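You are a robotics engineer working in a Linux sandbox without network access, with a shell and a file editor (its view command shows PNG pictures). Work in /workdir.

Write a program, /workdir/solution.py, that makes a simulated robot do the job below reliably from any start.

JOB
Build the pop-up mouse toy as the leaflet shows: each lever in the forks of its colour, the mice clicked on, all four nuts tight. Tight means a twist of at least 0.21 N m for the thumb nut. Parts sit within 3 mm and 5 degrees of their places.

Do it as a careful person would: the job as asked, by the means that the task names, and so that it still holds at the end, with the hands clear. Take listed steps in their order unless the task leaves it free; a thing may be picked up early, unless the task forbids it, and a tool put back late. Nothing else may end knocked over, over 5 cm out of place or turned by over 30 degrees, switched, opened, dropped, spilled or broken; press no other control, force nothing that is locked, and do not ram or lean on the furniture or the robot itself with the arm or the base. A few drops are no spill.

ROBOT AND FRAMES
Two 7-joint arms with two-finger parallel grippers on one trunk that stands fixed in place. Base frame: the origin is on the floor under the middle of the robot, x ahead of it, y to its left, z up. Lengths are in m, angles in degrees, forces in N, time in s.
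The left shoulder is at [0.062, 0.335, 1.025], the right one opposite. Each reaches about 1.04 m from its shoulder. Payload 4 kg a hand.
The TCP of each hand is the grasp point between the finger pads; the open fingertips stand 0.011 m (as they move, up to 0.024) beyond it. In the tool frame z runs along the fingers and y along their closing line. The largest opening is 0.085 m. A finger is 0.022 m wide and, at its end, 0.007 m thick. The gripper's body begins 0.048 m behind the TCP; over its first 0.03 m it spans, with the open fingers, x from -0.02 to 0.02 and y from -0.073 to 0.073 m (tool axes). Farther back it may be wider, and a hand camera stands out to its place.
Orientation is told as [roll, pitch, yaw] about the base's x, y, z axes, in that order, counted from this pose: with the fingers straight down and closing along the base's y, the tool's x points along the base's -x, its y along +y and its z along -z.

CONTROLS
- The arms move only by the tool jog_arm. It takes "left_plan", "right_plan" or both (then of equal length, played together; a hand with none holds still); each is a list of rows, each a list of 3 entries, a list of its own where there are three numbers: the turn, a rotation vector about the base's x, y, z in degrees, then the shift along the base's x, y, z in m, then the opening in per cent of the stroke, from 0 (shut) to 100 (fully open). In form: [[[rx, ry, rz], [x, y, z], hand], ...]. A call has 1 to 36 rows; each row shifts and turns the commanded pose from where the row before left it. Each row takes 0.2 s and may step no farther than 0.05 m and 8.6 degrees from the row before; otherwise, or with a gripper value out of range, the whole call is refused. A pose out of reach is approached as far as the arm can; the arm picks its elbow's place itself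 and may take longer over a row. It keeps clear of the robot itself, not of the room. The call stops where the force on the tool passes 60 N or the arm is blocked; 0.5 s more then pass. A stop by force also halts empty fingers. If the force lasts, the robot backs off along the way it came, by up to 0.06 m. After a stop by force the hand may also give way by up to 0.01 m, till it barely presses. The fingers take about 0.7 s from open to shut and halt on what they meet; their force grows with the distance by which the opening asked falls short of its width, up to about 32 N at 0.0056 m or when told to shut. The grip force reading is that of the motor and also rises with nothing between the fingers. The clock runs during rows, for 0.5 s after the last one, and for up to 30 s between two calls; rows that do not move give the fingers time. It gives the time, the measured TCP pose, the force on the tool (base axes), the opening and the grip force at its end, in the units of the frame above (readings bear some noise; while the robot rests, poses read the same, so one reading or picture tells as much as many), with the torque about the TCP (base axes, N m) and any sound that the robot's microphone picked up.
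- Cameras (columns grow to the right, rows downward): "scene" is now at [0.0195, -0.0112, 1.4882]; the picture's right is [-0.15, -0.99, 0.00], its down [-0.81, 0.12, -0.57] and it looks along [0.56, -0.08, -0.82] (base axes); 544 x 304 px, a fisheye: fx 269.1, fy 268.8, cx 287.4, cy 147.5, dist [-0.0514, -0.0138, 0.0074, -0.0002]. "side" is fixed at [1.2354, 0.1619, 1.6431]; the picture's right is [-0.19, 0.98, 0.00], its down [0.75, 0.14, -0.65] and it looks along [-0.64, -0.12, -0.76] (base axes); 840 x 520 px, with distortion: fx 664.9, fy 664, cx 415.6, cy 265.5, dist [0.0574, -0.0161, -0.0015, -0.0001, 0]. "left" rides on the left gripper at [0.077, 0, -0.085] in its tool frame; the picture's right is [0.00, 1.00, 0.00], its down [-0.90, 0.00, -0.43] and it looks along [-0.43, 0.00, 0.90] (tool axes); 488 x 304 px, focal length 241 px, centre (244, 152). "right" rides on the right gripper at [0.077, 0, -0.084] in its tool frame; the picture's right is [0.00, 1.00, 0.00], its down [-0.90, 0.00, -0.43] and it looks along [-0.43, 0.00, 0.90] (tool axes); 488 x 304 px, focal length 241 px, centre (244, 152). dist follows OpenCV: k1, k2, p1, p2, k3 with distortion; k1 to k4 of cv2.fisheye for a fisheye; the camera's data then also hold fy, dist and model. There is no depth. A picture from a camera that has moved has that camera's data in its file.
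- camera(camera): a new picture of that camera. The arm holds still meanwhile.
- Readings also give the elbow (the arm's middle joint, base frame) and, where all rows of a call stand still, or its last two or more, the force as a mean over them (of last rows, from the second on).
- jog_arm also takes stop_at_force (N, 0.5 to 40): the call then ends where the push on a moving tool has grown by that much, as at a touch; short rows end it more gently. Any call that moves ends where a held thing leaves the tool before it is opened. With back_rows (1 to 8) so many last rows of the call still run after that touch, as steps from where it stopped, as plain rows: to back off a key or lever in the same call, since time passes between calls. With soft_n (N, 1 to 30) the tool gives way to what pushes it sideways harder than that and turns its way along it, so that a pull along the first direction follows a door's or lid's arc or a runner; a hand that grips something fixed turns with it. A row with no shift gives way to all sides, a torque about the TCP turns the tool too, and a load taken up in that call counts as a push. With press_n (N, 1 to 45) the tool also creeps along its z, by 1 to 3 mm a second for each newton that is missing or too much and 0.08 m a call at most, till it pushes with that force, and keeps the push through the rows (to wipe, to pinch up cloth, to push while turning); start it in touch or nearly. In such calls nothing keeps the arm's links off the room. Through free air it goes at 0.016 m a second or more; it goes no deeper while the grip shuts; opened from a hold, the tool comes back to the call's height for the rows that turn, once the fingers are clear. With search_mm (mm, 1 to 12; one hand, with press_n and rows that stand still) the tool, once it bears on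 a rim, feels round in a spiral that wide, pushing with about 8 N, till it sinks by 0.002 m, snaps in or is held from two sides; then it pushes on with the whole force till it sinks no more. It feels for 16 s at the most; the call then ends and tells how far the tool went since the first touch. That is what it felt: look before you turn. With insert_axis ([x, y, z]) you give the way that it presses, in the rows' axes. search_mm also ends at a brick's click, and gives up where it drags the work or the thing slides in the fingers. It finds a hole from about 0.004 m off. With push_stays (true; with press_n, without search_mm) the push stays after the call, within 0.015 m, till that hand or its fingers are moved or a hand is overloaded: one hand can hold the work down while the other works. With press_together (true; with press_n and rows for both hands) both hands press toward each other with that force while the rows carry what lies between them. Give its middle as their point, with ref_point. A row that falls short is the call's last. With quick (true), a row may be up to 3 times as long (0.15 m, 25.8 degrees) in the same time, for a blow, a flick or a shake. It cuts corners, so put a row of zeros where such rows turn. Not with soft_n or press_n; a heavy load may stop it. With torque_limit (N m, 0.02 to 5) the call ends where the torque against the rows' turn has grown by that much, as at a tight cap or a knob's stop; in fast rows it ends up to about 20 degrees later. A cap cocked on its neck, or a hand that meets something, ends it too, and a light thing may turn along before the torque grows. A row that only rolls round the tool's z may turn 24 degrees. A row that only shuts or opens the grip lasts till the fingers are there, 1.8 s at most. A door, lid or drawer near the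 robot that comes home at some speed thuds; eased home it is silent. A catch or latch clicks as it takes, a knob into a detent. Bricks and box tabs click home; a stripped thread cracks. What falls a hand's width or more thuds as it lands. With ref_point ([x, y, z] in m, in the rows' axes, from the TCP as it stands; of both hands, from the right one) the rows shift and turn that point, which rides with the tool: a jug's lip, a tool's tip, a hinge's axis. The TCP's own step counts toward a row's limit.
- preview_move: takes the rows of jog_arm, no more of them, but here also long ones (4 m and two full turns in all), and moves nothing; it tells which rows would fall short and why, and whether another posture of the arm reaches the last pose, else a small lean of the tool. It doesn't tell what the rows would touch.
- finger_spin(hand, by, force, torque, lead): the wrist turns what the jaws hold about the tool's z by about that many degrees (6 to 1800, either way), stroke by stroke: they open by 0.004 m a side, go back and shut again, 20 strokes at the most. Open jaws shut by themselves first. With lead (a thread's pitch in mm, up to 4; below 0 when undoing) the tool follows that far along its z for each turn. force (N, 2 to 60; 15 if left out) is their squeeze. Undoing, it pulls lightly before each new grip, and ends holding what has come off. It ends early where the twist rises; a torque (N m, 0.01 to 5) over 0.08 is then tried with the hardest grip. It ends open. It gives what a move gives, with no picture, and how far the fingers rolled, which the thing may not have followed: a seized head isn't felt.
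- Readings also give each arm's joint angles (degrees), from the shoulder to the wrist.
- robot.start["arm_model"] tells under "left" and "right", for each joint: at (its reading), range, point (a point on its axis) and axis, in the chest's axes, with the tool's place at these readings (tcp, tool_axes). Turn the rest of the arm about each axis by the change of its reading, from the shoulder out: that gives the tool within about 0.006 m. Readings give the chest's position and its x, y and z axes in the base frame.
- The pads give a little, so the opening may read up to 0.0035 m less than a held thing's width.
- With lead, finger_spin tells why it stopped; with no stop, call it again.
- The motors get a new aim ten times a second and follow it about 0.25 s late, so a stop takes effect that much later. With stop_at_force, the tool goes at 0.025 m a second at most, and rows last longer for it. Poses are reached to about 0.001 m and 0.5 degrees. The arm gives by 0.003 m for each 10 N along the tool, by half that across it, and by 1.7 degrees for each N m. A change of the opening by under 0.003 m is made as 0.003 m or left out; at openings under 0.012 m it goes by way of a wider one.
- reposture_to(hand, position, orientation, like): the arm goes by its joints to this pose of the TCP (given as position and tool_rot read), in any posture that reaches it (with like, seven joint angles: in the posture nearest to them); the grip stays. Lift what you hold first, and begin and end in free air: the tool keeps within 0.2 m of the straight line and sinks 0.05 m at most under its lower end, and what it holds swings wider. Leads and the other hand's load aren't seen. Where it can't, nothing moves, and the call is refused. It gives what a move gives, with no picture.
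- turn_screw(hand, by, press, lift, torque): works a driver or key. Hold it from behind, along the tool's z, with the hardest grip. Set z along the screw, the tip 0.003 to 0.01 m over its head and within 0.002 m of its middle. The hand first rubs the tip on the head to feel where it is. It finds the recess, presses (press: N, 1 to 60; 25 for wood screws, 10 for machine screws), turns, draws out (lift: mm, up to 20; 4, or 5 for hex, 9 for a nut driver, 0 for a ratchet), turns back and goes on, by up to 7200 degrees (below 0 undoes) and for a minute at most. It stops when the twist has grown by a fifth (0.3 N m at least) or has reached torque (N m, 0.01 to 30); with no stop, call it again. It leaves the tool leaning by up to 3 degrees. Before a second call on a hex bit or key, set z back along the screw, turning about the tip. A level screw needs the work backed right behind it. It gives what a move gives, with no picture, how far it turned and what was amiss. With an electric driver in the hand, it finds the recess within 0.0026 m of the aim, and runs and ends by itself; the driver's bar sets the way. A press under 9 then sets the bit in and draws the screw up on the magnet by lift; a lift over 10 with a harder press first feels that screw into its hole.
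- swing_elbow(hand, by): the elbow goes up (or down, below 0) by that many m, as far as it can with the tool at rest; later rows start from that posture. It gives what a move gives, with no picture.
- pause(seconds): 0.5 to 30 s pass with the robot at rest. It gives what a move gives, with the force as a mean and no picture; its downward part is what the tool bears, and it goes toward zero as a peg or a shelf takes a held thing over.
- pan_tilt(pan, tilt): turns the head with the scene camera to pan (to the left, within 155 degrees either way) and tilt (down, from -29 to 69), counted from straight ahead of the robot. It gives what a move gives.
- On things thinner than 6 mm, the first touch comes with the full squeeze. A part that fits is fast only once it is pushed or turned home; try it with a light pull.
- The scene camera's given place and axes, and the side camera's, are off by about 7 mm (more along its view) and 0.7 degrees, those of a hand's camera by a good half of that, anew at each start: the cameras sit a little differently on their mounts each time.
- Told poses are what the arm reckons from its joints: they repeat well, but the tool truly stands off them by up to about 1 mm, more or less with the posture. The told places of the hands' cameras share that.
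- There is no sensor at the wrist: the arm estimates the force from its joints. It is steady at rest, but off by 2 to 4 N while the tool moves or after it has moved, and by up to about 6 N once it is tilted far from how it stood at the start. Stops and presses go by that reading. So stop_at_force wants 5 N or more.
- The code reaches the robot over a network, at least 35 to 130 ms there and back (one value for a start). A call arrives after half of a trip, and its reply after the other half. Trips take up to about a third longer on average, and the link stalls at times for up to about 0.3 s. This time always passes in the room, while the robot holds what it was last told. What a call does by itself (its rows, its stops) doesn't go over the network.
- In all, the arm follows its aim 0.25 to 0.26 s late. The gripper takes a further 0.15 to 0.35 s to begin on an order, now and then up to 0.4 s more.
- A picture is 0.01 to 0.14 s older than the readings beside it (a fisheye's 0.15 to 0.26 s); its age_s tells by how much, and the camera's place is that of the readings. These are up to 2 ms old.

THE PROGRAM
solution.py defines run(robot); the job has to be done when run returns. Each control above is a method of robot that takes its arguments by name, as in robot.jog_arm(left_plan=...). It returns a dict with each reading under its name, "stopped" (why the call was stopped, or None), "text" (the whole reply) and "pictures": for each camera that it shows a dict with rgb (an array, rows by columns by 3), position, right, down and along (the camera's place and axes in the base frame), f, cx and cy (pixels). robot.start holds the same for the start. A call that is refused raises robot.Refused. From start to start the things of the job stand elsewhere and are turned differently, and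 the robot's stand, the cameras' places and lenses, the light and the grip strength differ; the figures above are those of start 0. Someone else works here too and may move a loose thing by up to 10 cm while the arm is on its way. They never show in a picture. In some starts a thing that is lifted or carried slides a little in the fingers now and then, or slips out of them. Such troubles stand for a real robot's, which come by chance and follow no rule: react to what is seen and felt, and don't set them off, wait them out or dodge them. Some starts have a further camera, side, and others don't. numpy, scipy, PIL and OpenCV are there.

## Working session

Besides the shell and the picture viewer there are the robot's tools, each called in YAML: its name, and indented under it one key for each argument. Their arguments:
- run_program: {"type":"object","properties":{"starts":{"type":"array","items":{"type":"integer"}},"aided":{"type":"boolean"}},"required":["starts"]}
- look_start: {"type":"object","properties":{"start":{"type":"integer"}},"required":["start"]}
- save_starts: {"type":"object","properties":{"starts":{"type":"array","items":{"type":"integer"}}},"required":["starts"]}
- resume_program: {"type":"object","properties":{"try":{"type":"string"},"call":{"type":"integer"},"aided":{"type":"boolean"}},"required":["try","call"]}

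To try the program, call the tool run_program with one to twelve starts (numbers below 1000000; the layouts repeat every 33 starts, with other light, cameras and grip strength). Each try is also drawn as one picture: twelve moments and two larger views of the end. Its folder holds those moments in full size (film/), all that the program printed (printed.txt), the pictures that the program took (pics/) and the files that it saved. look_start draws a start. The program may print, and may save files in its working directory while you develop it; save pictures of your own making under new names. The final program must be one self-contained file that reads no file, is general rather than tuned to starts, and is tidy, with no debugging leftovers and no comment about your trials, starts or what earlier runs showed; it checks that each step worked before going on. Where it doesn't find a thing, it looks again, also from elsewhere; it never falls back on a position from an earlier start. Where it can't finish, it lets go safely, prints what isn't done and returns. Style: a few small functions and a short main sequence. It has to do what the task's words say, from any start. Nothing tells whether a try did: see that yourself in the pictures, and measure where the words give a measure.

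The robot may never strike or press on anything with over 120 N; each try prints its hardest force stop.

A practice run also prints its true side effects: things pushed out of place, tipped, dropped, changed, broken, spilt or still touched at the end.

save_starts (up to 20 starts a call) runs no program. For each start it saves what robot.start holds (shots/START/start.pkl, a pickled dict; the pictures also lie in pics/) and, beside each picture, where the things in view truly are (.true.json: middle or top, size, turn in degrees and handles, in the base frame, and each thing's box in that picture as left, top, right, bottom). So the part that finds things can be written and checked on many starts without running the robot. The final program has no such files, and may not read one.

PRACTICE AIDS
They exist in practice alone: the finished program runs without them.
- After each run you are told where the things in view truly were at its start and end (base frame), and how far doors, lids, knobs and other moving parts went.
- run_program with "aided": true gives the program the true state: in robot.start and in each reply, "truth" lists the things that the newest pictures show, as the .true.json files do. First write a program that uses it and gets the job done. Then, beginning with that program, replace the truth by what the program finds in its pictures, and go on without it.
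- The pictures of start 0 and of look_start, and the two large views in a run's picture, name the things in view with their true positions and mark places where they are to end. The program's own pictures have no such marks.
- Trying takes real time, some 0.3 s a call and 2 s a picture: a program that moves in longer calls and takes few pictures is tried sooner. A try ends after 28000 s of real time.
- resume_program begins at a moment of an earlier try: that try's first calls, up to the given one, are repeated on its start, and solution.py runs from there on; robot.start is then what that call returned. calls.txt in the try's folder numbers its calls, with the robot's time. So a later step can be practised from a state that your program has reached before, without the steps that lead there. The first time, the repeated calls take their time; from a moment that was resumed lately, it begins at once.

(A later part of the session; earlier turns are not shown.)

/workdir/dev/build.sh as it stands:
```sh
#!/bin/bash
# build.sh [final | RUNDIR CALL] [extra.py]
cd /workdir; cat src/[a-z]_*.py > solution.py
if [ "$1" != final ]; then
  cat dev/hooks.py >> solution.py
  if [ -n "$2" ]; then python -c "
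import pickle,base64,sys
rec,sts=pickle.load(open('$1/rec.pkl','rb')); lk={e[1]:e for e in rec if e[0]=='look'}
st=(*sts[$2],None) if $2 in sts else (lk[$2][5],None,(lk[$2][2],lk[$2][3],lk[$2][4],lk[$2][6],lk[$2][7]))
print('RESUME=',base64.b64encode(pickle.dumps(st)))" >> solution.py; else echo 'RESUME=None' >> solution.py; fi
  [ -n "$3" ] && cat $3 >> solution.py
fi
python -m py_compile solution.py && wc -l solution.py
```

```bash
cd /workdir && cat src/g_job.py
```

```text
# ---------------------------------------------------------------- looking closely
def levelled(T):
    return pose(T[:3, 3], z=heading(T[:3, 0]))


def see_base(bench, view):
    """Finds the base anew in a close view."""
    guess = levelled(bench.base.pose)
    guess[2, 3] = TABLE
    guesses = [turned(guess, UP * turn, view.tool[:3, 3]) for turn in (0, -2.5, 2.5)]
    for kind in bench.guises:
        others = [t for t in bench.screens(bench.base, view) if kind is BASE or t.kind is not BOARD]
        seen = settle(kind, guesses, [view], others, play=2, lift=0.4)
        if likely(seen):
            return bench.set_base(seen.pose)
    raise Mishap("the base has moved")


def see_stud(bench, arm, seat, view):
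    """Places the base by the tip of one stud, since the board has play on them."""
    guess = bench.base.pose @ pose(seat.pose[:3, 3] * [1, 1, 0])
    seen = fit(STUD_TIP, guess, [view], (0.7, 0.7, 0.02, 0.02, 0.02, 0.02), [arm.held], (2, 1.5, 1.2))
    bench.set_base(shifted(bench.base.pose, (seen - guess)[:3, 3]))


def see_loose(bench, part, view):
    """A part as a close view shows it, set flat on its floor if it is near that."""
    kind, others = part.kind, bench.screens(part, view)
    floor, bottom = bench.floor(part.middle), part.cloud[:, 2].min()
    ground = np.r_[part.middle[:2], floor if bottom < floor + 7 * MM else bottom]
    guess = levelled(part.pose) if kind is SPACER and part.tilt < 25 else part.pose
    guesses = [[guess]] + [[kind.resting(T, ground) for T in turns] for turns in POSTURES.get(kind, ())]
    finds = [settle(kind, poses, [view], others, lift=1) for poses in guesses]
    if kind in LEVERS:  # one view tells little about their slope
        finds.append(settle(kind, [guess], [view], others, lift=1, tilt=0.3))
    seen = max(finds, key=lambda thing: thing.score - (kind is MOUSE) * thing.tilt / 1800 - 4 * max(norm(thing.middle - part.middle) - 0.008, 0))
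    level = seen.tilt < 9 and kind not in LEVERS
    flat = kind.resting(levelled(seen.pose) if level else seen.pose, np.r_[seen.middle[:2], bench.floor(seen.middle)])
    drop, sight = (moved(flat, kind.shape.middle) - seen.middle)[2], seen.middle - view.eye
    if drop < -5 * MM:
        return seen
    flat = fit(kind.shape, shifted(flat, sight * [1, 1, 0] * drop / sight[2]), [view], (3, 3, 0.1, 0.3, 0.3, 5), others, (2, 1.5, 1.2))
    return Thing(kind, flat, seen.score)


def see_fitted(bench, part, seat, view):
    """A part on its seat: quite home, unless a higher or crooked pose fits the view clearly better."""
    see_base(bench, view)
    kind, home, others = part.kind, nearest(seat_poses(bench, seat), part.pose), bench.screens(part, view)
    snug = settle(kind, [home], [view], others, play=0.8, lift=0.05, tilt=1.5 if kind is MOUSE else 0.3)
    guesses = [shifted(home, UP * k * seat.entry) for k in (0, 0.5, 1)]
    proud = settle(kind, guesses, [view], others, play=1.2, lift=1.5, tilt=4 if kind in LEVERS else 1)
    return snug if snug.score > proud.score - 0.05 else proud


def see_part(bench, part, view):
    seat = seat_of(bench, part)
    seen = see_fitted(bench, part, seat, view) if seat else see_loose(bench, part, view)
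    if not likely(seen):
        part.fast = False
        bench.mirages += [] if seat else [part.middle]
        raise Mishap(f"the {part.kind.name} is not where it was")
    part.pose = seen.pose


def see_around(bench, part, view):
    """Places what lies beside a part by the same view, since the grip depends on the gaps between them."""
    for thing in bench.trays + bench.loose:
        if thing is not part and thing.distance(part.cloud).min() < 0.025 and not seat_of(bench, thing):
            seen = settle(thing.kind, [thing.pose], [view], bench.screens(thing, view), lift=1, tilt=0.2)
            if seen.score > 0.62 and thing.distance(seen.cloud).max() < 0.008:
                thing.pose = seen.pose


def see_held(arm, view):
    """Measures how the part sits in the fingers: as it was gripped, unless another pose fits the view clearly better."""
    def seen(T, pitch):
        T = fit(part.shape, T, [view], (1, 0.5, 1, pitch / 2, pitch, 4 if part.kind is MOUSE else 0.7), about=about, axes=tool[:3, :3])
        return Thing(part.kind, T, likeness(part.shape, T, [view])[0])

    part, tool = arm.held, arm.tool
    about = moved(tool, mm(0, 0, 18))
    spins = (0, -10, 10, -20, 20, -30, 30) if part.kind is MOUSE else (0,)
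    starts = [shifted(turned(part.pose @ pose(z=spin), tool[:3, 1] * pitch, about), -UP * sag * MM)
              for sag, pitch, spin in product((0, 3, 6), (0, -6, 6), spins)]
    kept, slid = seen(part.pose, 0.4), max((seen(T, 1.5) for T in starts), key=lambda thing: thing.score)
    doubt = 0.03 + 3 * norm(slid.middle - kept.middle)
    held = kept if kept.score > slid.score - doubt else slid
    if held.score < {NUT: 0.47, MOUSE: 0.27}.get(part.kind, 0.38):  # a mouse loses its colours in the hand's shadow
        raise Mishap(f"the {part.kind.name} sits askew in the fingers")
    part.pose, arm.hold = held.pose, inv(held.pose) @ tool


def see_mounted(bench, part, seat, view):
    """Measures how a part lies in the play of its seat."""
    local = inv(bench.base.pose) @ part.pose
    guess = bench.base.pose @ pose(np.r_[local[:2, 3], seat.pose[2, 3]], z=heading(local[:3, 0]))
    part.pose = fit(part.shape, guess, [view], (1, 1, 0.02, 0.02, 0.02, 2), bench.screens(part, view), (2, 1.5, 1.2), axes=guess[:3, :3])


def seek(bench, trace):
    """Looks from close by whether a faint trace is a missing part."""
    arm, T = bench.lookout(trace.middle)
    if arm and bench.lacking(trace.kind):
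        bench.use(arm)
        arm.travel(T)
        bench.loose += distinct([see_loose(bench, trace, arm.look())], bench.things, clear)


# ---------------------------------------------------------------- taking and setting down
def perch(bench, arm, T):
    """A pose over T from which the open hand can look without touching anything."""
    obstacles = bench.obstacles()
    for height in np.arange(0.05, 0.15, 0.01):
        P = arm.raised(T, height)
        if bench.clearance(P, 85, obstacles) > 0.012 - 1e-6 or height > 0.135:
            return P


def elbow_room(bench, part, T, width):
    """The opening with which the fingers pass a part and keep off its neighbours."""
    obstacles = bench.obstacles(part)
    room = min(bench.clearance(T, width + 6, obstacles), 3 * MM) - 0.3 * MM
    openings = range(width + 6, width + (7 if part is bench.base else 15), 2)
    return max(opening for opening in openings if bench.clearance(T, opening, obstacles) > room)


def approach(bench, part, *wishes):
    """Looks at a part from over the place of the grip, until the planned move holds good."""
    move = bench.plan(part, *wishes)
    for looks in range(4):
        arm, aimed = move.arm, move.pick
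        bench.use(arm)
        arm.opening = 85
        bench.shunned.append(aimed)
        arm.travel(perch(bench, arm, aimed))
        bench.shunned.pop()
        if looks < 3:
            view = arm.look()
            if view.bare(part.cloud, bench.screens(part, view)).mean() > 0.3:
                see_part(bench, part, view)
            see_around(bench, part, view)
            move = bench.plan(part, *wishes)
        if move.arm is arm and norm((move.pick - aimed)[:3, 3]) < 0.025 and norm(turn_between(aimed, move.pick)) < 35:
            return move


def descend(bench, arm, part, T, opening):
    """Brings the fingers down beside a part; if their backs rub on something at the end, closer to it."""
    bench.shunned.append(T)
    arm.opening = opening
    arm.move(arm.raised(T, max((arm.aim - T)[2, 3], 0.03)), rest=3)
    arm.move(shifted(T, 0.025 * unit(UP - T[2, 1] * T[:3, 1])), step=0.02)
    touched = arm.move(T, step=0.004, stop_at_force=7)
    if touched and opening and 3 * MM < arm.over(T) < 7 * MM:
        arm.rise(1 * MM)
        arm.set_opening(arm.width + 2.5)
        touched = arm.move(T, step=0.002, stop_at_force=7)
    if touched and arm.over(T) > 3 * MM:
        raise Mishap(f"the fingers met something beside the {part.kind.name}")
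    if touched:
        arm.rise(1.5 * MM)


def grip(bench, arm, part, T, width):
    arm.width = width
    descend(bench, arm, part, T, elbow_room(bench, part, T, width))
    arm.set_opening(0)
    if not -5 < arm.gap - width < 3.5:
        raise Mishap(f"the fingers missed the {part.kind.name}")
    bench.shunned.pop()


def nudge(bench, arm, part, move):
    descend(bench, arm, part, move.pick, 0)
    arm.move(move.put, step=0.003, stop_at_force=7)
    arm.move(shifted(arm.aim, 3 * MM * unit((move.pick - move.put)[:3, 3])))
    arm.rise(0.035)
    part.pose = move.target


def carry(bench, arm, T):
    """Carries the held part low over the table, so that it does not bounce away if it slips out."""
    arm.travel(T, bench.relief(arm.held))
    if arm.gap < arm.width - 6:
        raise Mishap(f"the {arm.held.kind.name} slipped out")


def let_go(bench, arm):
    part, arm.held = arm.held, None
    arm.set_opening(elbow_room(bench, part, arm.tool, arm.width))
    back = arm.aim @ pose(mm(0, 0, -12))
    arm.follow([[back], [arm.raised(back, 0.023)]], step=0.012, rest=1)


def set_down(bench, arm, target, T):
    """Sets the held part on a free spot, with the tool near T."""
    part = arm.held
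    drop = arm.points(T, arm.width + 4)[:, 2].min() - bench.floor(target[:3, 3]) - 0.3 * MM
    carry(bench, arm, arm.raised(T, 0.03 - min(drop, 0)))
    if arm.move(shifted(T, -UP * drop), step=0.003, stop_at_force=6):
        arm.rise(1 * MM)
    let_go(bench, arm)
    if angle(target[:3, 2], UP) < 20:
        part.pose = target


def fetch(bench, part, *wishes):
    """Takes a part with a hold that suits a goal; first frees it, or changes the hold on the table, if need be."""
    for _ in range(7):
        move = approach(bench, part, *wishes)
        arm = move.arm
        if not move.width:
            nudge(bench, arm, part, move)
            continue
        grip(bench, arm, part, move.pick, move.width)
        arm.held, arm.hold, arm.origin, arm.clicked = part, inv(move.held) @ move.pick, move.pick, False
        if move.final:
            return move
        set_down(bench, arm, move.target, move.put)
    raise Mishap(f"the {part.kind.name} does not come right")


def put_aside(bench, part):
    move = fetch(bench, part)
    set_down(bench, move.arm, move.target, move.put)
    if part.tilt > 20 or part.kind is BOARD:
        raise Mishap(f"the {part.kind.name} has been tipped over and is to be found anew")


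# ---------------------------------------------------------------- the steps of the leaflet
TORQUE = 0.36  # N m, for the nuts
FEELERS = [moved(turn, mm(r, 0, 0)) for r, step in ((0, 360), (1.1, 60), (2.1, 30), (3.1, 30)) for turn in circle(step)]


def nearest(poses, T):
    return min(poses, key=lambda P: norm(P - T))


def seat_poses(bench, seat):
    place = bench.seated[seat.on].pose @ inv(seat.on.pose) if seat.on in bench.seated else bench.base.pose
    return [place @ seat.pose @ turn for turn in seat.turns]


def misfit(bench, part, seat):
    """How far a part is from its seat: across and up (m), and turned (degrees)."""
    off = inv(nearest(seat_poses(bench, seat), part.pose)) @ part.pose
    lean = angle(off[:3, 2], UP)
    return norm(off[:2, 3]), off[2, 3], min(lean, 180 - lean) if seat.kind in (SPACER, NUT) else norm(turn_between(np.eye(4), off))


def seat_of(bench, part):
    """The free seat on which a part is already, if not yet home."""
    for seat in SEATS:
        if seat.kind is part.kind and seat not in bench.seated and part.tilt < 25:
            across, up, _ = misfit(bench, part, seat)
            if across < (0.015 if part.fast else 0.006) and -0.007 < up < seat.entry + 0.004:
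                return seat


def make_room(bench):
    """Clears the toy's ground, and draws the base near enough for the hands to stand upright over its studs."""
    def reached(shift):
        def easy(seat, arms):
            tools = np.array([shifted(T, shift + UP * seat.entry) for T in seat_poses(bench, seat)])[:, None] @ seat.kind.tools
            tools = tools[angle(tools[..., :3, 2], -UP) < 3]
            return min(arm.effort(tools, 0.035).min() for arm in arms) < 1.8
        return all(easy(seat, bench.arms) for seat in STEPS[4]) and easy(LID, bench.arms[1:])

    if bench.stuck % 4 == 3:
        bench.stuck, bench.slide = bench.stuck + 1, mm(40, 0, 0)
        draw_base(bench)
        raise Mishap("the toy has been pushed back to show what lies under its paddles")
    shifts = [mm(-x, 0, 0) for x in (0, *range(10, 190, 5))]
    bench.slide = next((shift for shift in shifts if reached(shift + mm(8, 0, 0) * shift.any())), shifts[-1])
    for part in sorted(bench.loose, key=lambda part: -part.middle[2]):
        near = bench.site().query(part.cloud[:, :2])[0].min() < (0.004 if part.kind in LEVERS else 0.018)
        behind = moved(inv(bench.base.pose), part.middle)[0] > 0.07 and bench.slide[0] < -0.02
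        if near and not behind and part.kind is not BOARD and not seat_of(bench, part):
            put_aside(bench, part)
    if bench.slide.any():
        draw_base(bench)


def draw_base(bench):
    move = bench.plan(bench.base, [bench.base.pose], direct=True)
    arm, hold = move.arm, inv(bench.base.pose) @ move.pick
    bench.use(arm)
    arm.opening = 85
    arm.travel(arm.aloft(move.pick))
    see_base(bench, arm.look())
    grip(bench, arm, bench.base, bench.base.pose @ hold, move.width)
    arm.move(shifted(arm.aim, bench.slide), step=0.008, rest=1, loaded=True)
    arm.move(arm.tool, rest=1, loaded=True)
    bench.set_base(levelled(arm.tool @ inv(hold)))
    arm.set_opening(move.width + 6)
    arm.move(arm.aloft(arm.aim), step=0.02)
    arm.set_opening(85)
    see_base(bench, arm.look())
    bench.slide = np.zeros(3)


def clear_brink(bench):
    """Moves in the nuts that the light tray would push off the table if it shifted as the board is taken."""
    for part in bench.loose:
        ahead, aside, _ = moved(inv(bench.trays[1].pose), part.middle)
        if part.kind is NUT and -0.18 < ahead < -0.145 and abs(aside) < 0.14:
            put_aside(bench, part)


def line_up(bench, arm, seat, target):
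    """Brings the held part over its seat by sight; gives the tool's pose for the seated part."""
    carry(bench, arm, arm.aloft(shifted(target @ arm.hold, UP * seat.hover)))
    for _ in range(3):
        view = arm.look()
        see_held(arm, view)
        see_base(bench, view)
        if seat.on:
            see_mounted(bench, bench.seated[seat.on], seat.on, view)
        if seat.kind is NUT:
            see_stud(bench, arm, seat, view)
        T = nearest(seat_poses(bench, seat), target) @ arm.hold
        hover = shifted(T, UP * seat.hover)
        if norm((hover - arm.tool)[:3, 3]) < 0.012:
            break
        if arm.move(hover, step=0.02, rest=1):
            raise Mishap(f"the {seat.name} was lost over its seat")
    return T


def lower(arm, seat, T):
    """Lowers the held part into its seat; where it catches at the mouth, feels round for the way in."""
    def deep(k):
        """The heights felt at the mouth show how much lower the part hangs than it seemed."""
        return heights[k] < seat.bite + min(sorted([seat.entry] * 2 + list(heights.values()))[-2] - seat.entry, 2.5 * MM)

    heights = {}
    for _ in FEELERS:
        k = next(filter(deep, heights), len(heights))
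        above = shifted(T, FEELERS[k] + UP * (seat.entry + 4.5 * MM))
        arm.move(above, step=0.01, rest=1)
        if norm((arm.tool - above)[:3, 3]) > 3 * MM:
            raise Mishap(f"the arm cannot hold the {seat.name} over its seat")
        arm.move(shifted(T, FEELERS[k] + UP * max(seat.entry - 0.02, -2 * MM)), step=0.0015, stop_at_force=6)
        if arm.gap < arm.width - 6:
            raise Mishap(f"the {seat.name} slipped out")
        heights[k] = arm.over(T)
        if deep(k):
            return shifted(T, FEELERS[k])
    raise Mishap(f"the {seat.name} does not go in")


def slide_home(bench, arm, seat, T):
    """Slides a part down its seat; where it sticks, a little aside and harder."""
    for force, offset, turn in zip(range(7, 22), FEELERS, cycle((0, 0.3, -0.3, 0))):
        if arm.over(T) > 2 * MM:
            aside = shifted(turned(T, UP * turn, T[:3, 3]), 0.7 * offset)
            arm.move(shifted(aside, UP * (arm.over(T) + MM)))
            arm.move(shifted(aside, -UP * MM), step=0.003, stop_at_force=force)
    arm.move(arm.tool, loaded=True)
    if arm.over(T) > 6.5 * MM:
        raise Mishap(f"the {seat.name} does not go home")
    let_go(bench, arm)


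def click_home(bench, arm, seat, T):
    """Pushes a mouse on until it clicks; what the grip cannot push, the shut fingertips do."""
    part, arm.origin = arm.held, None
    arm.move(shifted(T, UP * arm.over(T)), step=0.002, rest=1)
    if not part.fast:
        arm.press(T, 35, 3 * MM)
    nose = moved(T @ inv(arm.hold), mm(0, 0, 27.5))
    let_go(bench, arm)
    if not part.fast and not arm.clicked:
        T = shifted(T, nose - moved(T, mm(0, 0, fingertip(0))))
        arm.set_opening(0)
        arm.move(shifted(T, UP * 0.012), step=0.01, rest=1)
        arm.press(T, 47, 4 * MM)
        part.fast = abs(arm.over(T)) < 2.5 * MM
        arm.rise(3 * MM)
        arm.set_opening(30)
        arm.rise(0.01)
    part.fast |= arm.clicked


def screw_home(bench, arm, seat, T):
    """Spins a nut down until it is tight on the board; one that jams higher up is first undone. The strokes may drag the base."""
    def spin(by, **limit):
        stopped = arm.call("finger_spin", hand=arm.side, by=by, lead=1.25 if by > 0 else -1.25, **limit)
        arm.aim = arm.tool
        return stopped or ""

    part, start, arm.origin = arm.held, arm.tool, None
    jammed, free_runs = part.fast, 0
    for _ in range(7):
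        if jammed:
            spin(-540)
        stopped = spin(1800, torque=TORQUE)
        free_runs += not stopped
        jammed = "torque" in stopped and free_runs < 2 and min(arm.over(T), arm.over(start) + 9 * MM) > 4.5 * MM
        if stopped and not jammed:
            break
        if arm.over(T) < 2 * MM:
            arm.rise(2 * MM - arm.over(T))
    part.fast, arm.held = "torque" in stopped and not jammed, None
    bench.set_base(shifted(bench.base.pose, (arm.tool - start)[:3, 3] * [1, 1, 0]))
    arm.set_opening(arm.width + 12)
    arm.rise(0.035)


def inspect(bench, arm, part, seat):
    """Looks at a part that was just fitted; tells whether it sits as it should."""
    part.pose = nearest(seat_poses(bench, seat), part.pose)
    arm.opening = 85
    arm.move(perch(bench, arm, shifted(arm.aim, -UP * 0.035)), rest=3)
    see_part(bench, part, arm.look())
    across, up, turn = misfit(bench, part, seat)
    return max(across, up) < 3 * MM and turn < 3.5 and (part.fast or part.kind not in (MOUSE, NUT))


def build(bench, seat, finish):
    """Brings a part of the right kind to a seat and fits it there."""
    parts = [part for part in bench.loose if part.kind is seat.kind]
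    if not parts:
        bench.stuck += 1
        raise Mishap(f"no {seat.kind.name} is to be seen")
    part = min(parts, key=lambda part: norm(part.middle - moved(bench.base.pose, seat.pose[:3, 3])))
    if upset(part):
        put_aside(bench, part)
    for _ in range(3):
        goals = seat_poses(bench, seat)
        mending = part.kind in (MOUSE, SPACER, NUT) and seat_of(bench, part) is seat
        if mending:
            part.pose = shifted(levelled(part.pose), UP * max(-misfit(bench, part, seat)[1], 0))
        move = fetch(bench, part, [nearest(goals, part.pose)] if mending else goals, seat.lean, mending)
        arm, T = move.arm, move.put
        if mending:
            arm.origin = None
        else:
            bench.shunned.append(T)
            T = lower(arm, seat, line_up(bench, arm, seat, move.target))
            bench.shunned.pop()
        finish(bench, arm, seat, T)
        if inspect(bench, arm, part, seat):
            bench.loose.remove(part)
            bench.seated[seat], bench.stuck = part, 0
            return
    raise Mishap(f"the {seat.name} does not sit right")


def assemble(bench):
    make_room(bench)
    for step, finish in zip(STEPS, (slide_home, click_home, slide_home, slide_home, screw_home)):
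        for seat in [seat for seat in step if seat not in bench.seated]:
            if seat is LID:
                clear_brink(bench)
            build(bench, seat, finish)


def clear_hands(bench):
    """Puts back what a hand still carries, and takes both hands home."""
    for arm in sorted(bench.arms, key=lambda arm: -norm(arm.aim - arm.home)):
        origin, arm.origin = arm.origin, None
        if arm.held and origin is not None and arm.gap > arm.width - 6:
            with suppress(Mishap):
                set_down(bench, arm, origin @ inv(arm.hold), origin)
        if arm.held:
            bench.losses[arm.held.kind], arm.held = arm.held.middle, None
        arm.set_opening(max(arm.opening, arm.gap + 6))
        arm.straighten()


def run(robot):
    bench, setbacks = Bench(robot), Counter()
    while len(bench.seated) < len(SEATS) and setbacks[len(bench.seated)] < 10:
        try:
            clear_hands(bench)
            for trace in bench.survey():
                seek(bench, trace)
            assemble(bench)
        except (Mishap, robot.Refused, ValueError) as trouble:
            setbacks[len(bench.seated)] += 1
            print(f"Looking over the table again: {trouble}.")
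    clear_hands(bench)
    undone = [seat.name for seat in SEATS if seat not in bench.seated]
    print("Not fitted: " + ", ".join(undone) if undone else "The toy is built.")
```

View /workdir/runs/035_start222/film.png

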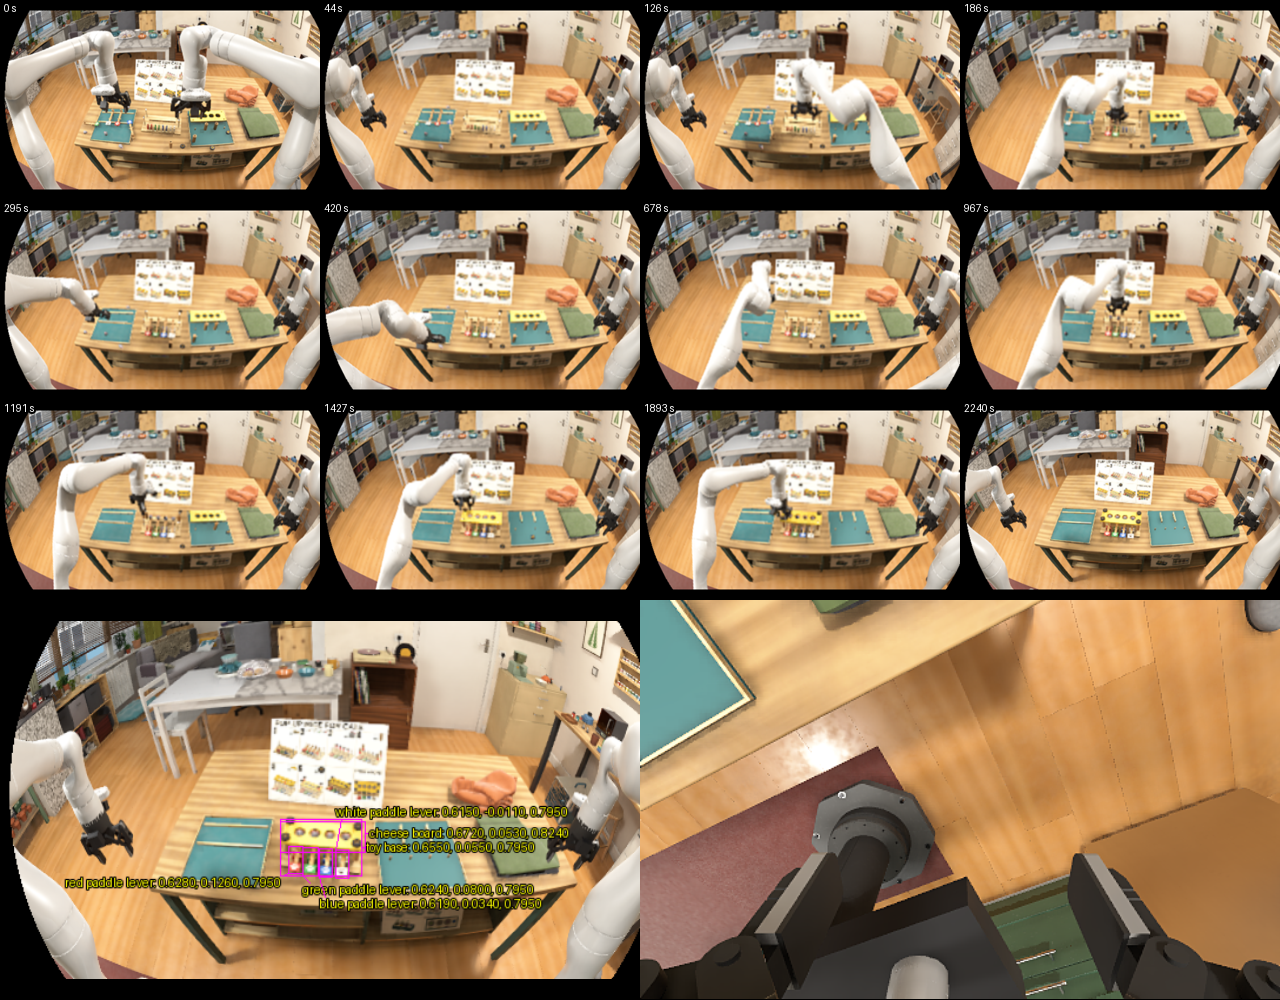

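```bash
cd /workdir && grep -n '^!!\|^==\|^survey\|^plan' runs/035_start222/log.txt | cut -c1-260 | head -90; echo; grep -n -B14 -A3 '!! lower' runs/035_start248/log.txt | cut -c1-260
```

```text
8:== survey
29:survey 58s leaflet 0.64 [890.8 92.9 749.7 0.1 -0.2 -6.5]; lever tray 0.75 [662.3 366.0 749.0 0.1 -0.6 -0.1]; spacer tray 0.67 [653.8 -249.8 748.3 0.1 0.1 1.4]; base 0.00 [672.8 51.0 748.4 0.4 -0.5 -4.5]; board 0.89 [729.3 -248.2 770.5 -0.2 0.4 1.4]; red lev
30:== make_room (state at call 44, t69)
32:plan 0.0s base right w28 pick [627.6 31.2 802.6 -179.6 -0.5 -4.5] lean 1 put [627.6 31.2 802.6 -179.6 -0.5 -4.5] lean 1 final True
50:== red lever (state at call 58, t126)
52:plan 0.2s red lever left w12 pick [755.2 333.8 789.8 180.0 -0.3 -0.0] lean 0 put [675.9 118.0 804.3 -179.9 0.2 -4.4] lean 0 final True
60:plan 0.2s red lever left w12 pick [753.2 332.9 788.8 180.0 -0.7 -0.3] lean 1 put [675.9 118.0 804.3 -179.9 0.2 -4.4] lean 0 final True
93:== green lever (state at call 76, t159)
95:plan 0.2s green lever left w12 pick [645.6 566.4 778.7 180.0 7.3 84.5] lean 7 put [655.7 72.7 803.8 -179.6 -0.6 -5.0] lean 1 final True
102:plan 0.2s green lever left w12 pick [642.6 565.8 781.0 180.0 6.1 84.2] lean 6 put [655.7 72.7 803.8 -179.6 -0.6 -5.0] lean 1 final True
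156:== blue lever (state at call 107, t203)
158:plan 0.2s blue lever left w12 pick [600.1 226.9 789.0 -174.5 7.3 21.5] lean 9 put [638.0 28.7 804.5 179.7 10.6 174.7] lean 11 final True
165:plan 0.4s blue lever left w12 pick [597.1 226.1 784.5 -173.6 7.7 21.4] lean 10 put [638.0 28.7 804.5 179.7 10.6 174.7] lean 11 final True
198:== white lever (state at call 124, t235)
200:plan 0.2s white lever left w12 pick [758.3 397.4 791.8 180.0 -11.2 -0.1] lean 11 put [667.5 -21.4 804.7 179.6 -9.3 -5.2] lean 9 final True
207:plan 0.2s white lever left w12 pick [756.8 396.9 789.1 180.0 -10.0 -0.1] lean 10 put [667.5 -21.4 804.7 179.6 -9.3 -5.2] lean 9 final True
241:!! plan: Mishap no way to move the white lever
242:!! plan: Mishap no way to move the white lever
243:!! approach: Mishap no way to move the white lever
244:!! build: Mishap no way to move the white lever
252:== survey
273:survey 21s leaflet 0.70 [890.0 94.7 751.6 0.0 -0.3 -7.2]; lever tray 0.81 [662.3 365.6 748.5 0.5 -0.2 -0.0]; spacer tray 0.67 [654.0 -250.1 748.3 0.4 0.3 1.4]; base 0.00 [654.4 51.0 749.0 -0.0 0.6 -4.6]; red lever 0.77 [617.9 123.4 783.3 0.2 0.2 -4.7]; gre
274:== make_room (state at call 185, t332)
276:plan 0.4s white lever right w12 pick [655.9 -20.1 801.7 -173.8 8.6 -4.2] lean 11 put [633.0 -164.6 800.1 141.2 0.0 -0.0] lean 39 final True
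284:plan 0.3s white lever left w12 pick [588.3 -12.5 820.9 180.0 -9.0 -5.1] lean 9 put [583.0 342.9 798.1 135.1 -10.7 -49.5] lean 46 final True
293:plan 0.3s white lever left w12 pick [590.0 -12.5 821.0 180.0 -9.0 -5.5] lean 9 put [583.3 343.0 797.7 134.4 -10.6 -49.3] lean 47 final True
299:!! grip: Mishap the fingers missed the white lever
300:!! make_room: Mishap the fingers missed the white lever
308:== survey
329:survey 42s leaflet 0.67 [891.3 95.9 750.3 -0.2 -0.2 -6.7]; lever tray 0.81 [662.3 365.7 749.2 0.5 -0.6 -0.0]; spacer tray 0.66 [654.0 -250.1 748.4 0.1 0.1 1.3]; base 0.00 [658.2 51.4 748.6 0.4 -0.4 -5.0]; red lever 0.77 [621.5 123.7 782.7 0.7 -0.8 -5.1]; g
330:== make_room (state at call 242, t449)
331:== white lever (state at call 242, t449)
333:plan 0.2s white lever right w12 pick [667.1 -19.0 803.8 180.0 -0.8 -5.2] lean 1 put [666.7 -19.0 803.2 -179.6 -0.4 -5.0] lean 1 final True
344:plan 0.5s white lever right w12 pick [672.0 -20.1 814.9 180.0 0.0 -20.1] lean 0 put [548.0 -240.0 791.0 180.0 0.0 75.0] lean 0 final False
357:plan 0.4s white lever right w12 pick [548.0 -250.5 781.8 180.0 -10.0 90.0] lean 10 put [663.3 -18.7 804.0 -179.6 -10.4 -5.0] lean 10 final True
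365:plan 0.3s white lever right w12 pick [547.8 -250.3 782.3 180.0 -9.5 89.7] lean 9 put [663.3 -18.7 804.0 -179.6 -10.4 -5.0] lean 10 final True
398:== mouse on the red lever (state at call 271, t536)
400:plan 1.4s mouse left w0 pick [792.2 294.2 792.1 180.0 -15.0 -60.0] lean 15 put [811.3 305.2 792.1 180.0 -15.0 -60.0] lean 15 final False
412:plan 1.3s mouse left w0 pick [791.2 291.3 789.7 180.0 -15.0 -60.0] lean 15 put [810.3 302.3 789.7 180.0 -15.0 -60.0] lean 15 final False
421:plan 0.6s mouse left w22 pick [828.0 307.2 781.8 -165.0 -25.0 -89.7] lean 29 put [563.7 262.6 777.7 -180.0 50.0 -104.0] lean 50 final True
430:plan 0.6s mouse left w25 pick [815.1 298.8 780.5 -179.1 -15.8 1.2] lean 16 put [706.0 268.2 786.5 -179.1 -15.8 61.2] lean 16 final False
439:plan 0.7s mouse left w25 pick [814.9 300.2 780.5 -178.4 -15.6 1.4] lean 16 put [710.2 268.2 786.7 -178.4 -15.6 61.4] lean 16 final False
445:!! grip: Mishap the fingers missed the mouse
446:!! build: Mishap the fingers missed the mouse
454:== survey
475:survey 36s leaflet 0.71 [892.6 95.9 749.9 -0.0 -0.1 -6.6]; lever tray 0.80 [662.6 365.6 748.7 0.4 -0.2 -0.0]; spacer tray 0.69 [654.1 -250.1 748.6 -0.0 0.3 1.3]; base 0.00 [654.2 51.3 748.7 0.1 0.4 -4.7]; red lever 0.77 [617.6 123.6 783.0 0.4 -0.0 -4.8]; g
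476:== make_room (state at call 334, t644)
477:== mouse on the red lever (state at call 334, t644)
479:plan 0.6s mouse left w25 pick [825.5 298.9 782.3 -166.4 -12.0 -25.1] lean 18 put [711.0 278.8 789.2 -166.4 -12.0 4.9] lean 18 final False
488:plan 0.7s mouse left w25 pick [824.3 297.6 781.1 -165.6 -11.8 -24.6] lean 18 put [711.0 285.2 789.3 -165.6 -11.8 -24.6] lean 18 final False
494:!! grip: Mishap the fingers missed the mouse
495:!! build: Mishap the fingers missed the mouse
503:== survey
524:survey 39s leaflet 0.65 [888.3 75.1 750.0 0.1 -0.2 -6.6]; lever tray 0.82 [662.2 365.8 748.9 0.2 -0.6 -0.0]; spacer tray 0.68 [653.9 -249.9 748.5 0.0 0.2 1.4]; base 0.00 [658.0 51.1 748.2 0.4 -0.5 -5.0]; red lever 0.77 [621.3 123.5 782.2 0.6 -0.9 -5.1]; gr
525:== make_room (state at call 384, t752)
526:== mouse on the red lever (state at call 384, t752)
528:plan 0.6s mouse left w25 pick [486.8 276.2 782.3 176.0 -17.7 38.9] lean 18 put [572.7 297.3 785.5 159.5 43.7 42.3] lean 47 final True
537:plan 0.6s mouse left w25 pick [484.7 275.5 782.5 176.3 -18.6 39.6] lean 19 put [577.2 325.3 785.5 159.5 43.7 -77.7] lean 47 final True
550:plan 0.3s mouse left w22 pick [568.0 336.0 781.5 180.0 0.0 30.0] lean 0 put [685.3 117.3 826.7 -179.1 0.6 -95.1] lean 1 final True
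559:plan 0.2s mouse left w22 pick [565.5 335.3 781.5 -179.9 -0.0 9.1] lean 0 put [685.3 117.3 826.7 -179.1 -0.6 -27.6] lean 1 final True
624:plan 0.0s mouse left w22 pick [684.6 117.2 826.7 180.0 0.0 -52.6] lean 0 put [684.7 116.6 826.6 -179.4 -0.2 -50.6] lean 1 final True
632:plan 0.0s mouse left w22 pick [683.3 117.8 826.5 -178.4 -3.0 -52.5] lean 3 put [684.7 116.6 826.6 -179.4 -0.2 -50.6] lean 1 final True
652:== mouse on the green lever (state at call 451, t877)
654:plan 0.6s mouse left w22 pick [840.8 302.6 779.9 -173.0 13.5 -115.9] lean 15 put [714.5 324.3 785.8 -173.0 13.5 -55.9] lean 15 final False
662:plan 0.5s mouse left w22 pick [838.6 299.3 779.5 -173.0 14.2 -115.3] lean 16 put [714.7 324.1 785.8 -173.0 14.2 -55.3] lean 16 final False
675:plan 0.6s mouse left w22 pick [707.2 338.8 783.5 180.0 -35.8 -55.0] lean 36 put [579.1 290.4 780.4 180.0 40.0 30.0] lean 40 final True
684:plan 0.5s mouse left w22 pick [713.5 342.5 785.0 180.0 -26.8 -50.7] lean 27 put [628.0 419.3 778.9 180.0 50.0 90.0] lean 50 final True
697:plan 0.2s mouse left w22 pick [628.0 404.0 781.5 180.0 0.0 -45.0] lean 0 put [680.3 69.8 827.0 179.0 -0.3 39.3] lean 1 final True
706:plan 0.2s mouse left w22 pick [628.9 408.3 781.5 -180.0 -0.0 -34.1] lean 0 put [680.3 69.8 827.0 179.2 -0.6 16.8] lean 1 final True
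751:plan 0.0s mouse left w22 pick [680.1 70.1 826.5 180.0 0.0 12.8] lean 0 put [680.2 70.3 826.5 -179.8 -0.6 16.5] lean 1 final True
759:plan 0.0s mouse left w22 pick [679.9 69.6 826.5 -179.2 -0.3 15.1] lean 1 put [680.2 70.3 826.5 -179.8 -0.6 16.5] lean 1 final True
779:== mouse on the blue lever (state at call 509, t977)
781:plan 0.2s mouse left w22 pick [572.2 397.6 782.9 -179.8 -0.5 21.5] lean 1 put [675.7 25.3 826.3 179.6 -0.7 17.1] lean 1 final True
790:plan 0.2s mouse left w22 pick [569.8 397.0 781.5 -180.0 -0.0 22.2] lean 0 put [675.7 25.3 826.3 179.6 -0.7 17.1] lean 1 final True
830:== mouse on the white lever (state at call 532, t1013)
832:plan 0.5s mouse left w22 pick [570.9 549.0 779.0 180.0 -33.7 107.2] lean 34 put [579.1 377.6 780.4 180.0 40.0 -30.0] lean 40 final True
840:plan 0.5s mouse left w22 pick [567.6 547.7 777.9 180.0 -36.8 106.9] lean 37 put [579.1 377.6 780.4 180.0 40.0 -30.0] lean 40 final True
853:plan 0.2s mouse left w22 pick [571.4 384.9 782.1 180.0 10.0 15.0] lean 10 put [668.9 -22.4 827.3 -179.4 10.5 -140.3] lean 10 final True
862:plan 0.3s mouse left w22 pick [569.3 379.7 782.1 -180.0 -10.0 10.6] lean 10 put [670.6 -16.9 827.3 -179.3 -10.3 -73.1] lean 10 final True
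907:== rear left spacer (state at call 570, t1077)
909:plan 0.3s spacer left w20 pick [509.0 -5.0 807.9 -176.6 2.0 -73.0] lean 4 put [716.2 148.2 819.8 -180.0 -0.6 -50.2] lean 1 final True
914:plan 0.3s spacer left w20 pick [510.7 -6.3 808.0 -179.9 -0.0 -77.9] lean 0 put [716.2 148.2 819.8 -180.0 -0.6 -50.2] lean 1 final True
952:== rear right spacer (state at call 591, t1114)
954:plan 0.3s spacer right w20 pick [633.5 -218.5 812.8 179.6 0.6 -34.5] lean 1 put [698.0 -57.7 821.8 179.3 -0.2 54.7] lean 1 final True
963:plan 0.3s spacer right w20 pick [634.6 -218.7 813.1 179.9 0.2 -43.5] lean 0 put [698.0 -57.7 821.8 179.3 -0.2 54.7] lean 1 final True
995:== front left spacer (state at call 611, t1159)
997:plan 0.3s spacer left w20 pick [544.6 -138.4 812.6 -179.7 0.4 19.0] lean 0 put [647.4 155.9 821.4 179.7 -0.0 -64.9] lean 0 final True
1004:plan 0.3s spacer left w20 pick [546.2 -138.2 813.1 -179.9 0.0 20.7] lean 0 put [647.4 155.9 821.4 179.7 -0.0 -64.9] lean 0 final True
1051:== front right spacer (state at call 639, t1214)
1053:plan 0.3s spacer right w20 pick [634.9 -282.6 812.7 -179.9 0.3 -31.1] lean 0 put [629.9 -51.5 822.5 179.3 -0.2 24.6] lean 1 final True

775-  #379 t719 jog_ar r 2  p[715.4 -122.1 801.6] r[0.0 0.1 -145.1] F[-0.1 -0.3 2.4] M[0.30 -0.18 -0.02] g43.5 q[19 66 4 40 -4 74 19]  
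776-  #380 t721 jog_ar r 8 {'stop_at_force': 7} p[716.2 -121.0 777.4] r[0.0 0.2 -145.1] F[0.6 -0.9 1.9] M[0.23 0.07 -0.18] g43.5 q[19 68 4 41 -4 72 19]  
777-  #381 t723 jog_ar r 3  p[716.1 -121.0 777.3] r[0.0 0.2 -145.1] F[0.4 -0.8 2.1] M[0.22 0.05 -0.18] g28.9 q[19 68 4 41 -4 72 19]  
778-- line_up
779-  #382 t726 jog_ar r 12  p[638.2 60.2 894.1] r[0.1 0.0 -151.5] F[1.5 -1.9 0.3] M[0.35 0.13 -0.12] g28.9 q[35 66 5 23 -4 91 -4]  
780-see_held [638.2 60.0 873.5 -1.7 -3.1 58.5] d[-0.1 -0.2 -1.0][1.8 -3.0 -0.1] score 0.76 
781-    settle base with the board 0.81 0.8s
782-see_base [583.9 -41.0 750.4 -0.1 0.9 -1.7] d[-1.2 1.2 -0.1][-0.1 0.9 -0.1] 
783-see_stud d[-0.9 -0.6 0.0][0.0 0.0 0.0]
784-- lower
785-  #384 t729 jog_ar r 5  p[637.4 60.6 871.0] r[-0.2 -4.0 -151.7] F[1.9 -1.1 1.4] M[0.18 0.11 -0.13] g28.9 q[34 77 8 2 -9 105 -5]  
786-  #385 t731 jog_ar r 15 {'stop_at_force': 6} p[637.5 61.8 867.8] r[0.0 -4.0 -151.7] F[1.7 0.5 4.5] M[0.01 0.13 -0.03] g28.9 q[34 77 15 2 -16 105 -6] STOP row 7 (right hand) touch 
787-over nut [-1.2 -0.1 12.4]
788-  #386 t732 jog_ar r 2  p[637.2 61.2 867.8] r[0.0 -4.1 -151.7] F[1.4 0.9 3.2] M[-0.15 0.13 -0.22] g28.9 q[34 77 15 2 -16 105 -5]  right hand out of reach, approached as far as the arm can: row 1 (row 1: joint 4 at its end (1 is at the shoulder); short by 0
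789:!! lower: Mishap the arm cannot hold the rear left nut over its seat
790-!! build: Mishap the arm cannot hold the rear left nut over its seat
791-- clear_hands
792-- set_down
```

```bash
cd /workdir && dev/build.sh final && cp solution.py /tmp/final_036.py && head -30 solution.py && grep -n "open(\|pickle\|truth\|import " solution.py; free -m; df -h /workdir | tail -1
```

```text
1800 solution.py
from collections import Counter, namedtuple
from contextlib import suppress
from functools import lru_cache
from itertools import cycle, product

import cv2
import numpy as np
from scipy.spatial import ConvexHull, cKDTree
from scipy.spatial.transform import Rotation

# ---------------------------------------------------------------- geometry
MM = 0.001
UP = np.array([0.0, 0.0, 1.0])
norm = np.linalg.norm


def pose(at=(0, 0, 0), **turns):
    """A 4x4 pose; the turns x=, y=, z= (degrees) follow each other about its own axes."""
    T = np.eye(4)
    T[:3, 3] = at
    if turns:
        T[:3, :3] = Rotation.from_euler("".join(turns).upper(), [list(turns.values())], degrees=True).as_matrix()[0]
    return T


def mm(*values):
    return np.array(values, float) * MM


def inv(T):
1:from collections import Counter, namedtuple
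2:from contextlib import suppress
3:from functools import lru_cache
4:from itertools import cycle, product
6:import cv2
7:import numpy as np
8:from scipy.spatial import ConvexHull, cKDTree
9:from scipy.spatial.transform import Rotation
1230:    def in_the_open(self, part, obstacles):
1251:            if min(room(k * push) for k in np.linspace(0.3, 1, 8)) < min(room(0), 2 * MM) or not self.in_the_open(Thing(part.kind, target), obstacles):
               total        used        free      shared  buff/cache   available
Mem:            3987         371        3636          13         205        3615
Swap:              0           0           0
/dev/vda        252G  4.4G   77G   6% /
```

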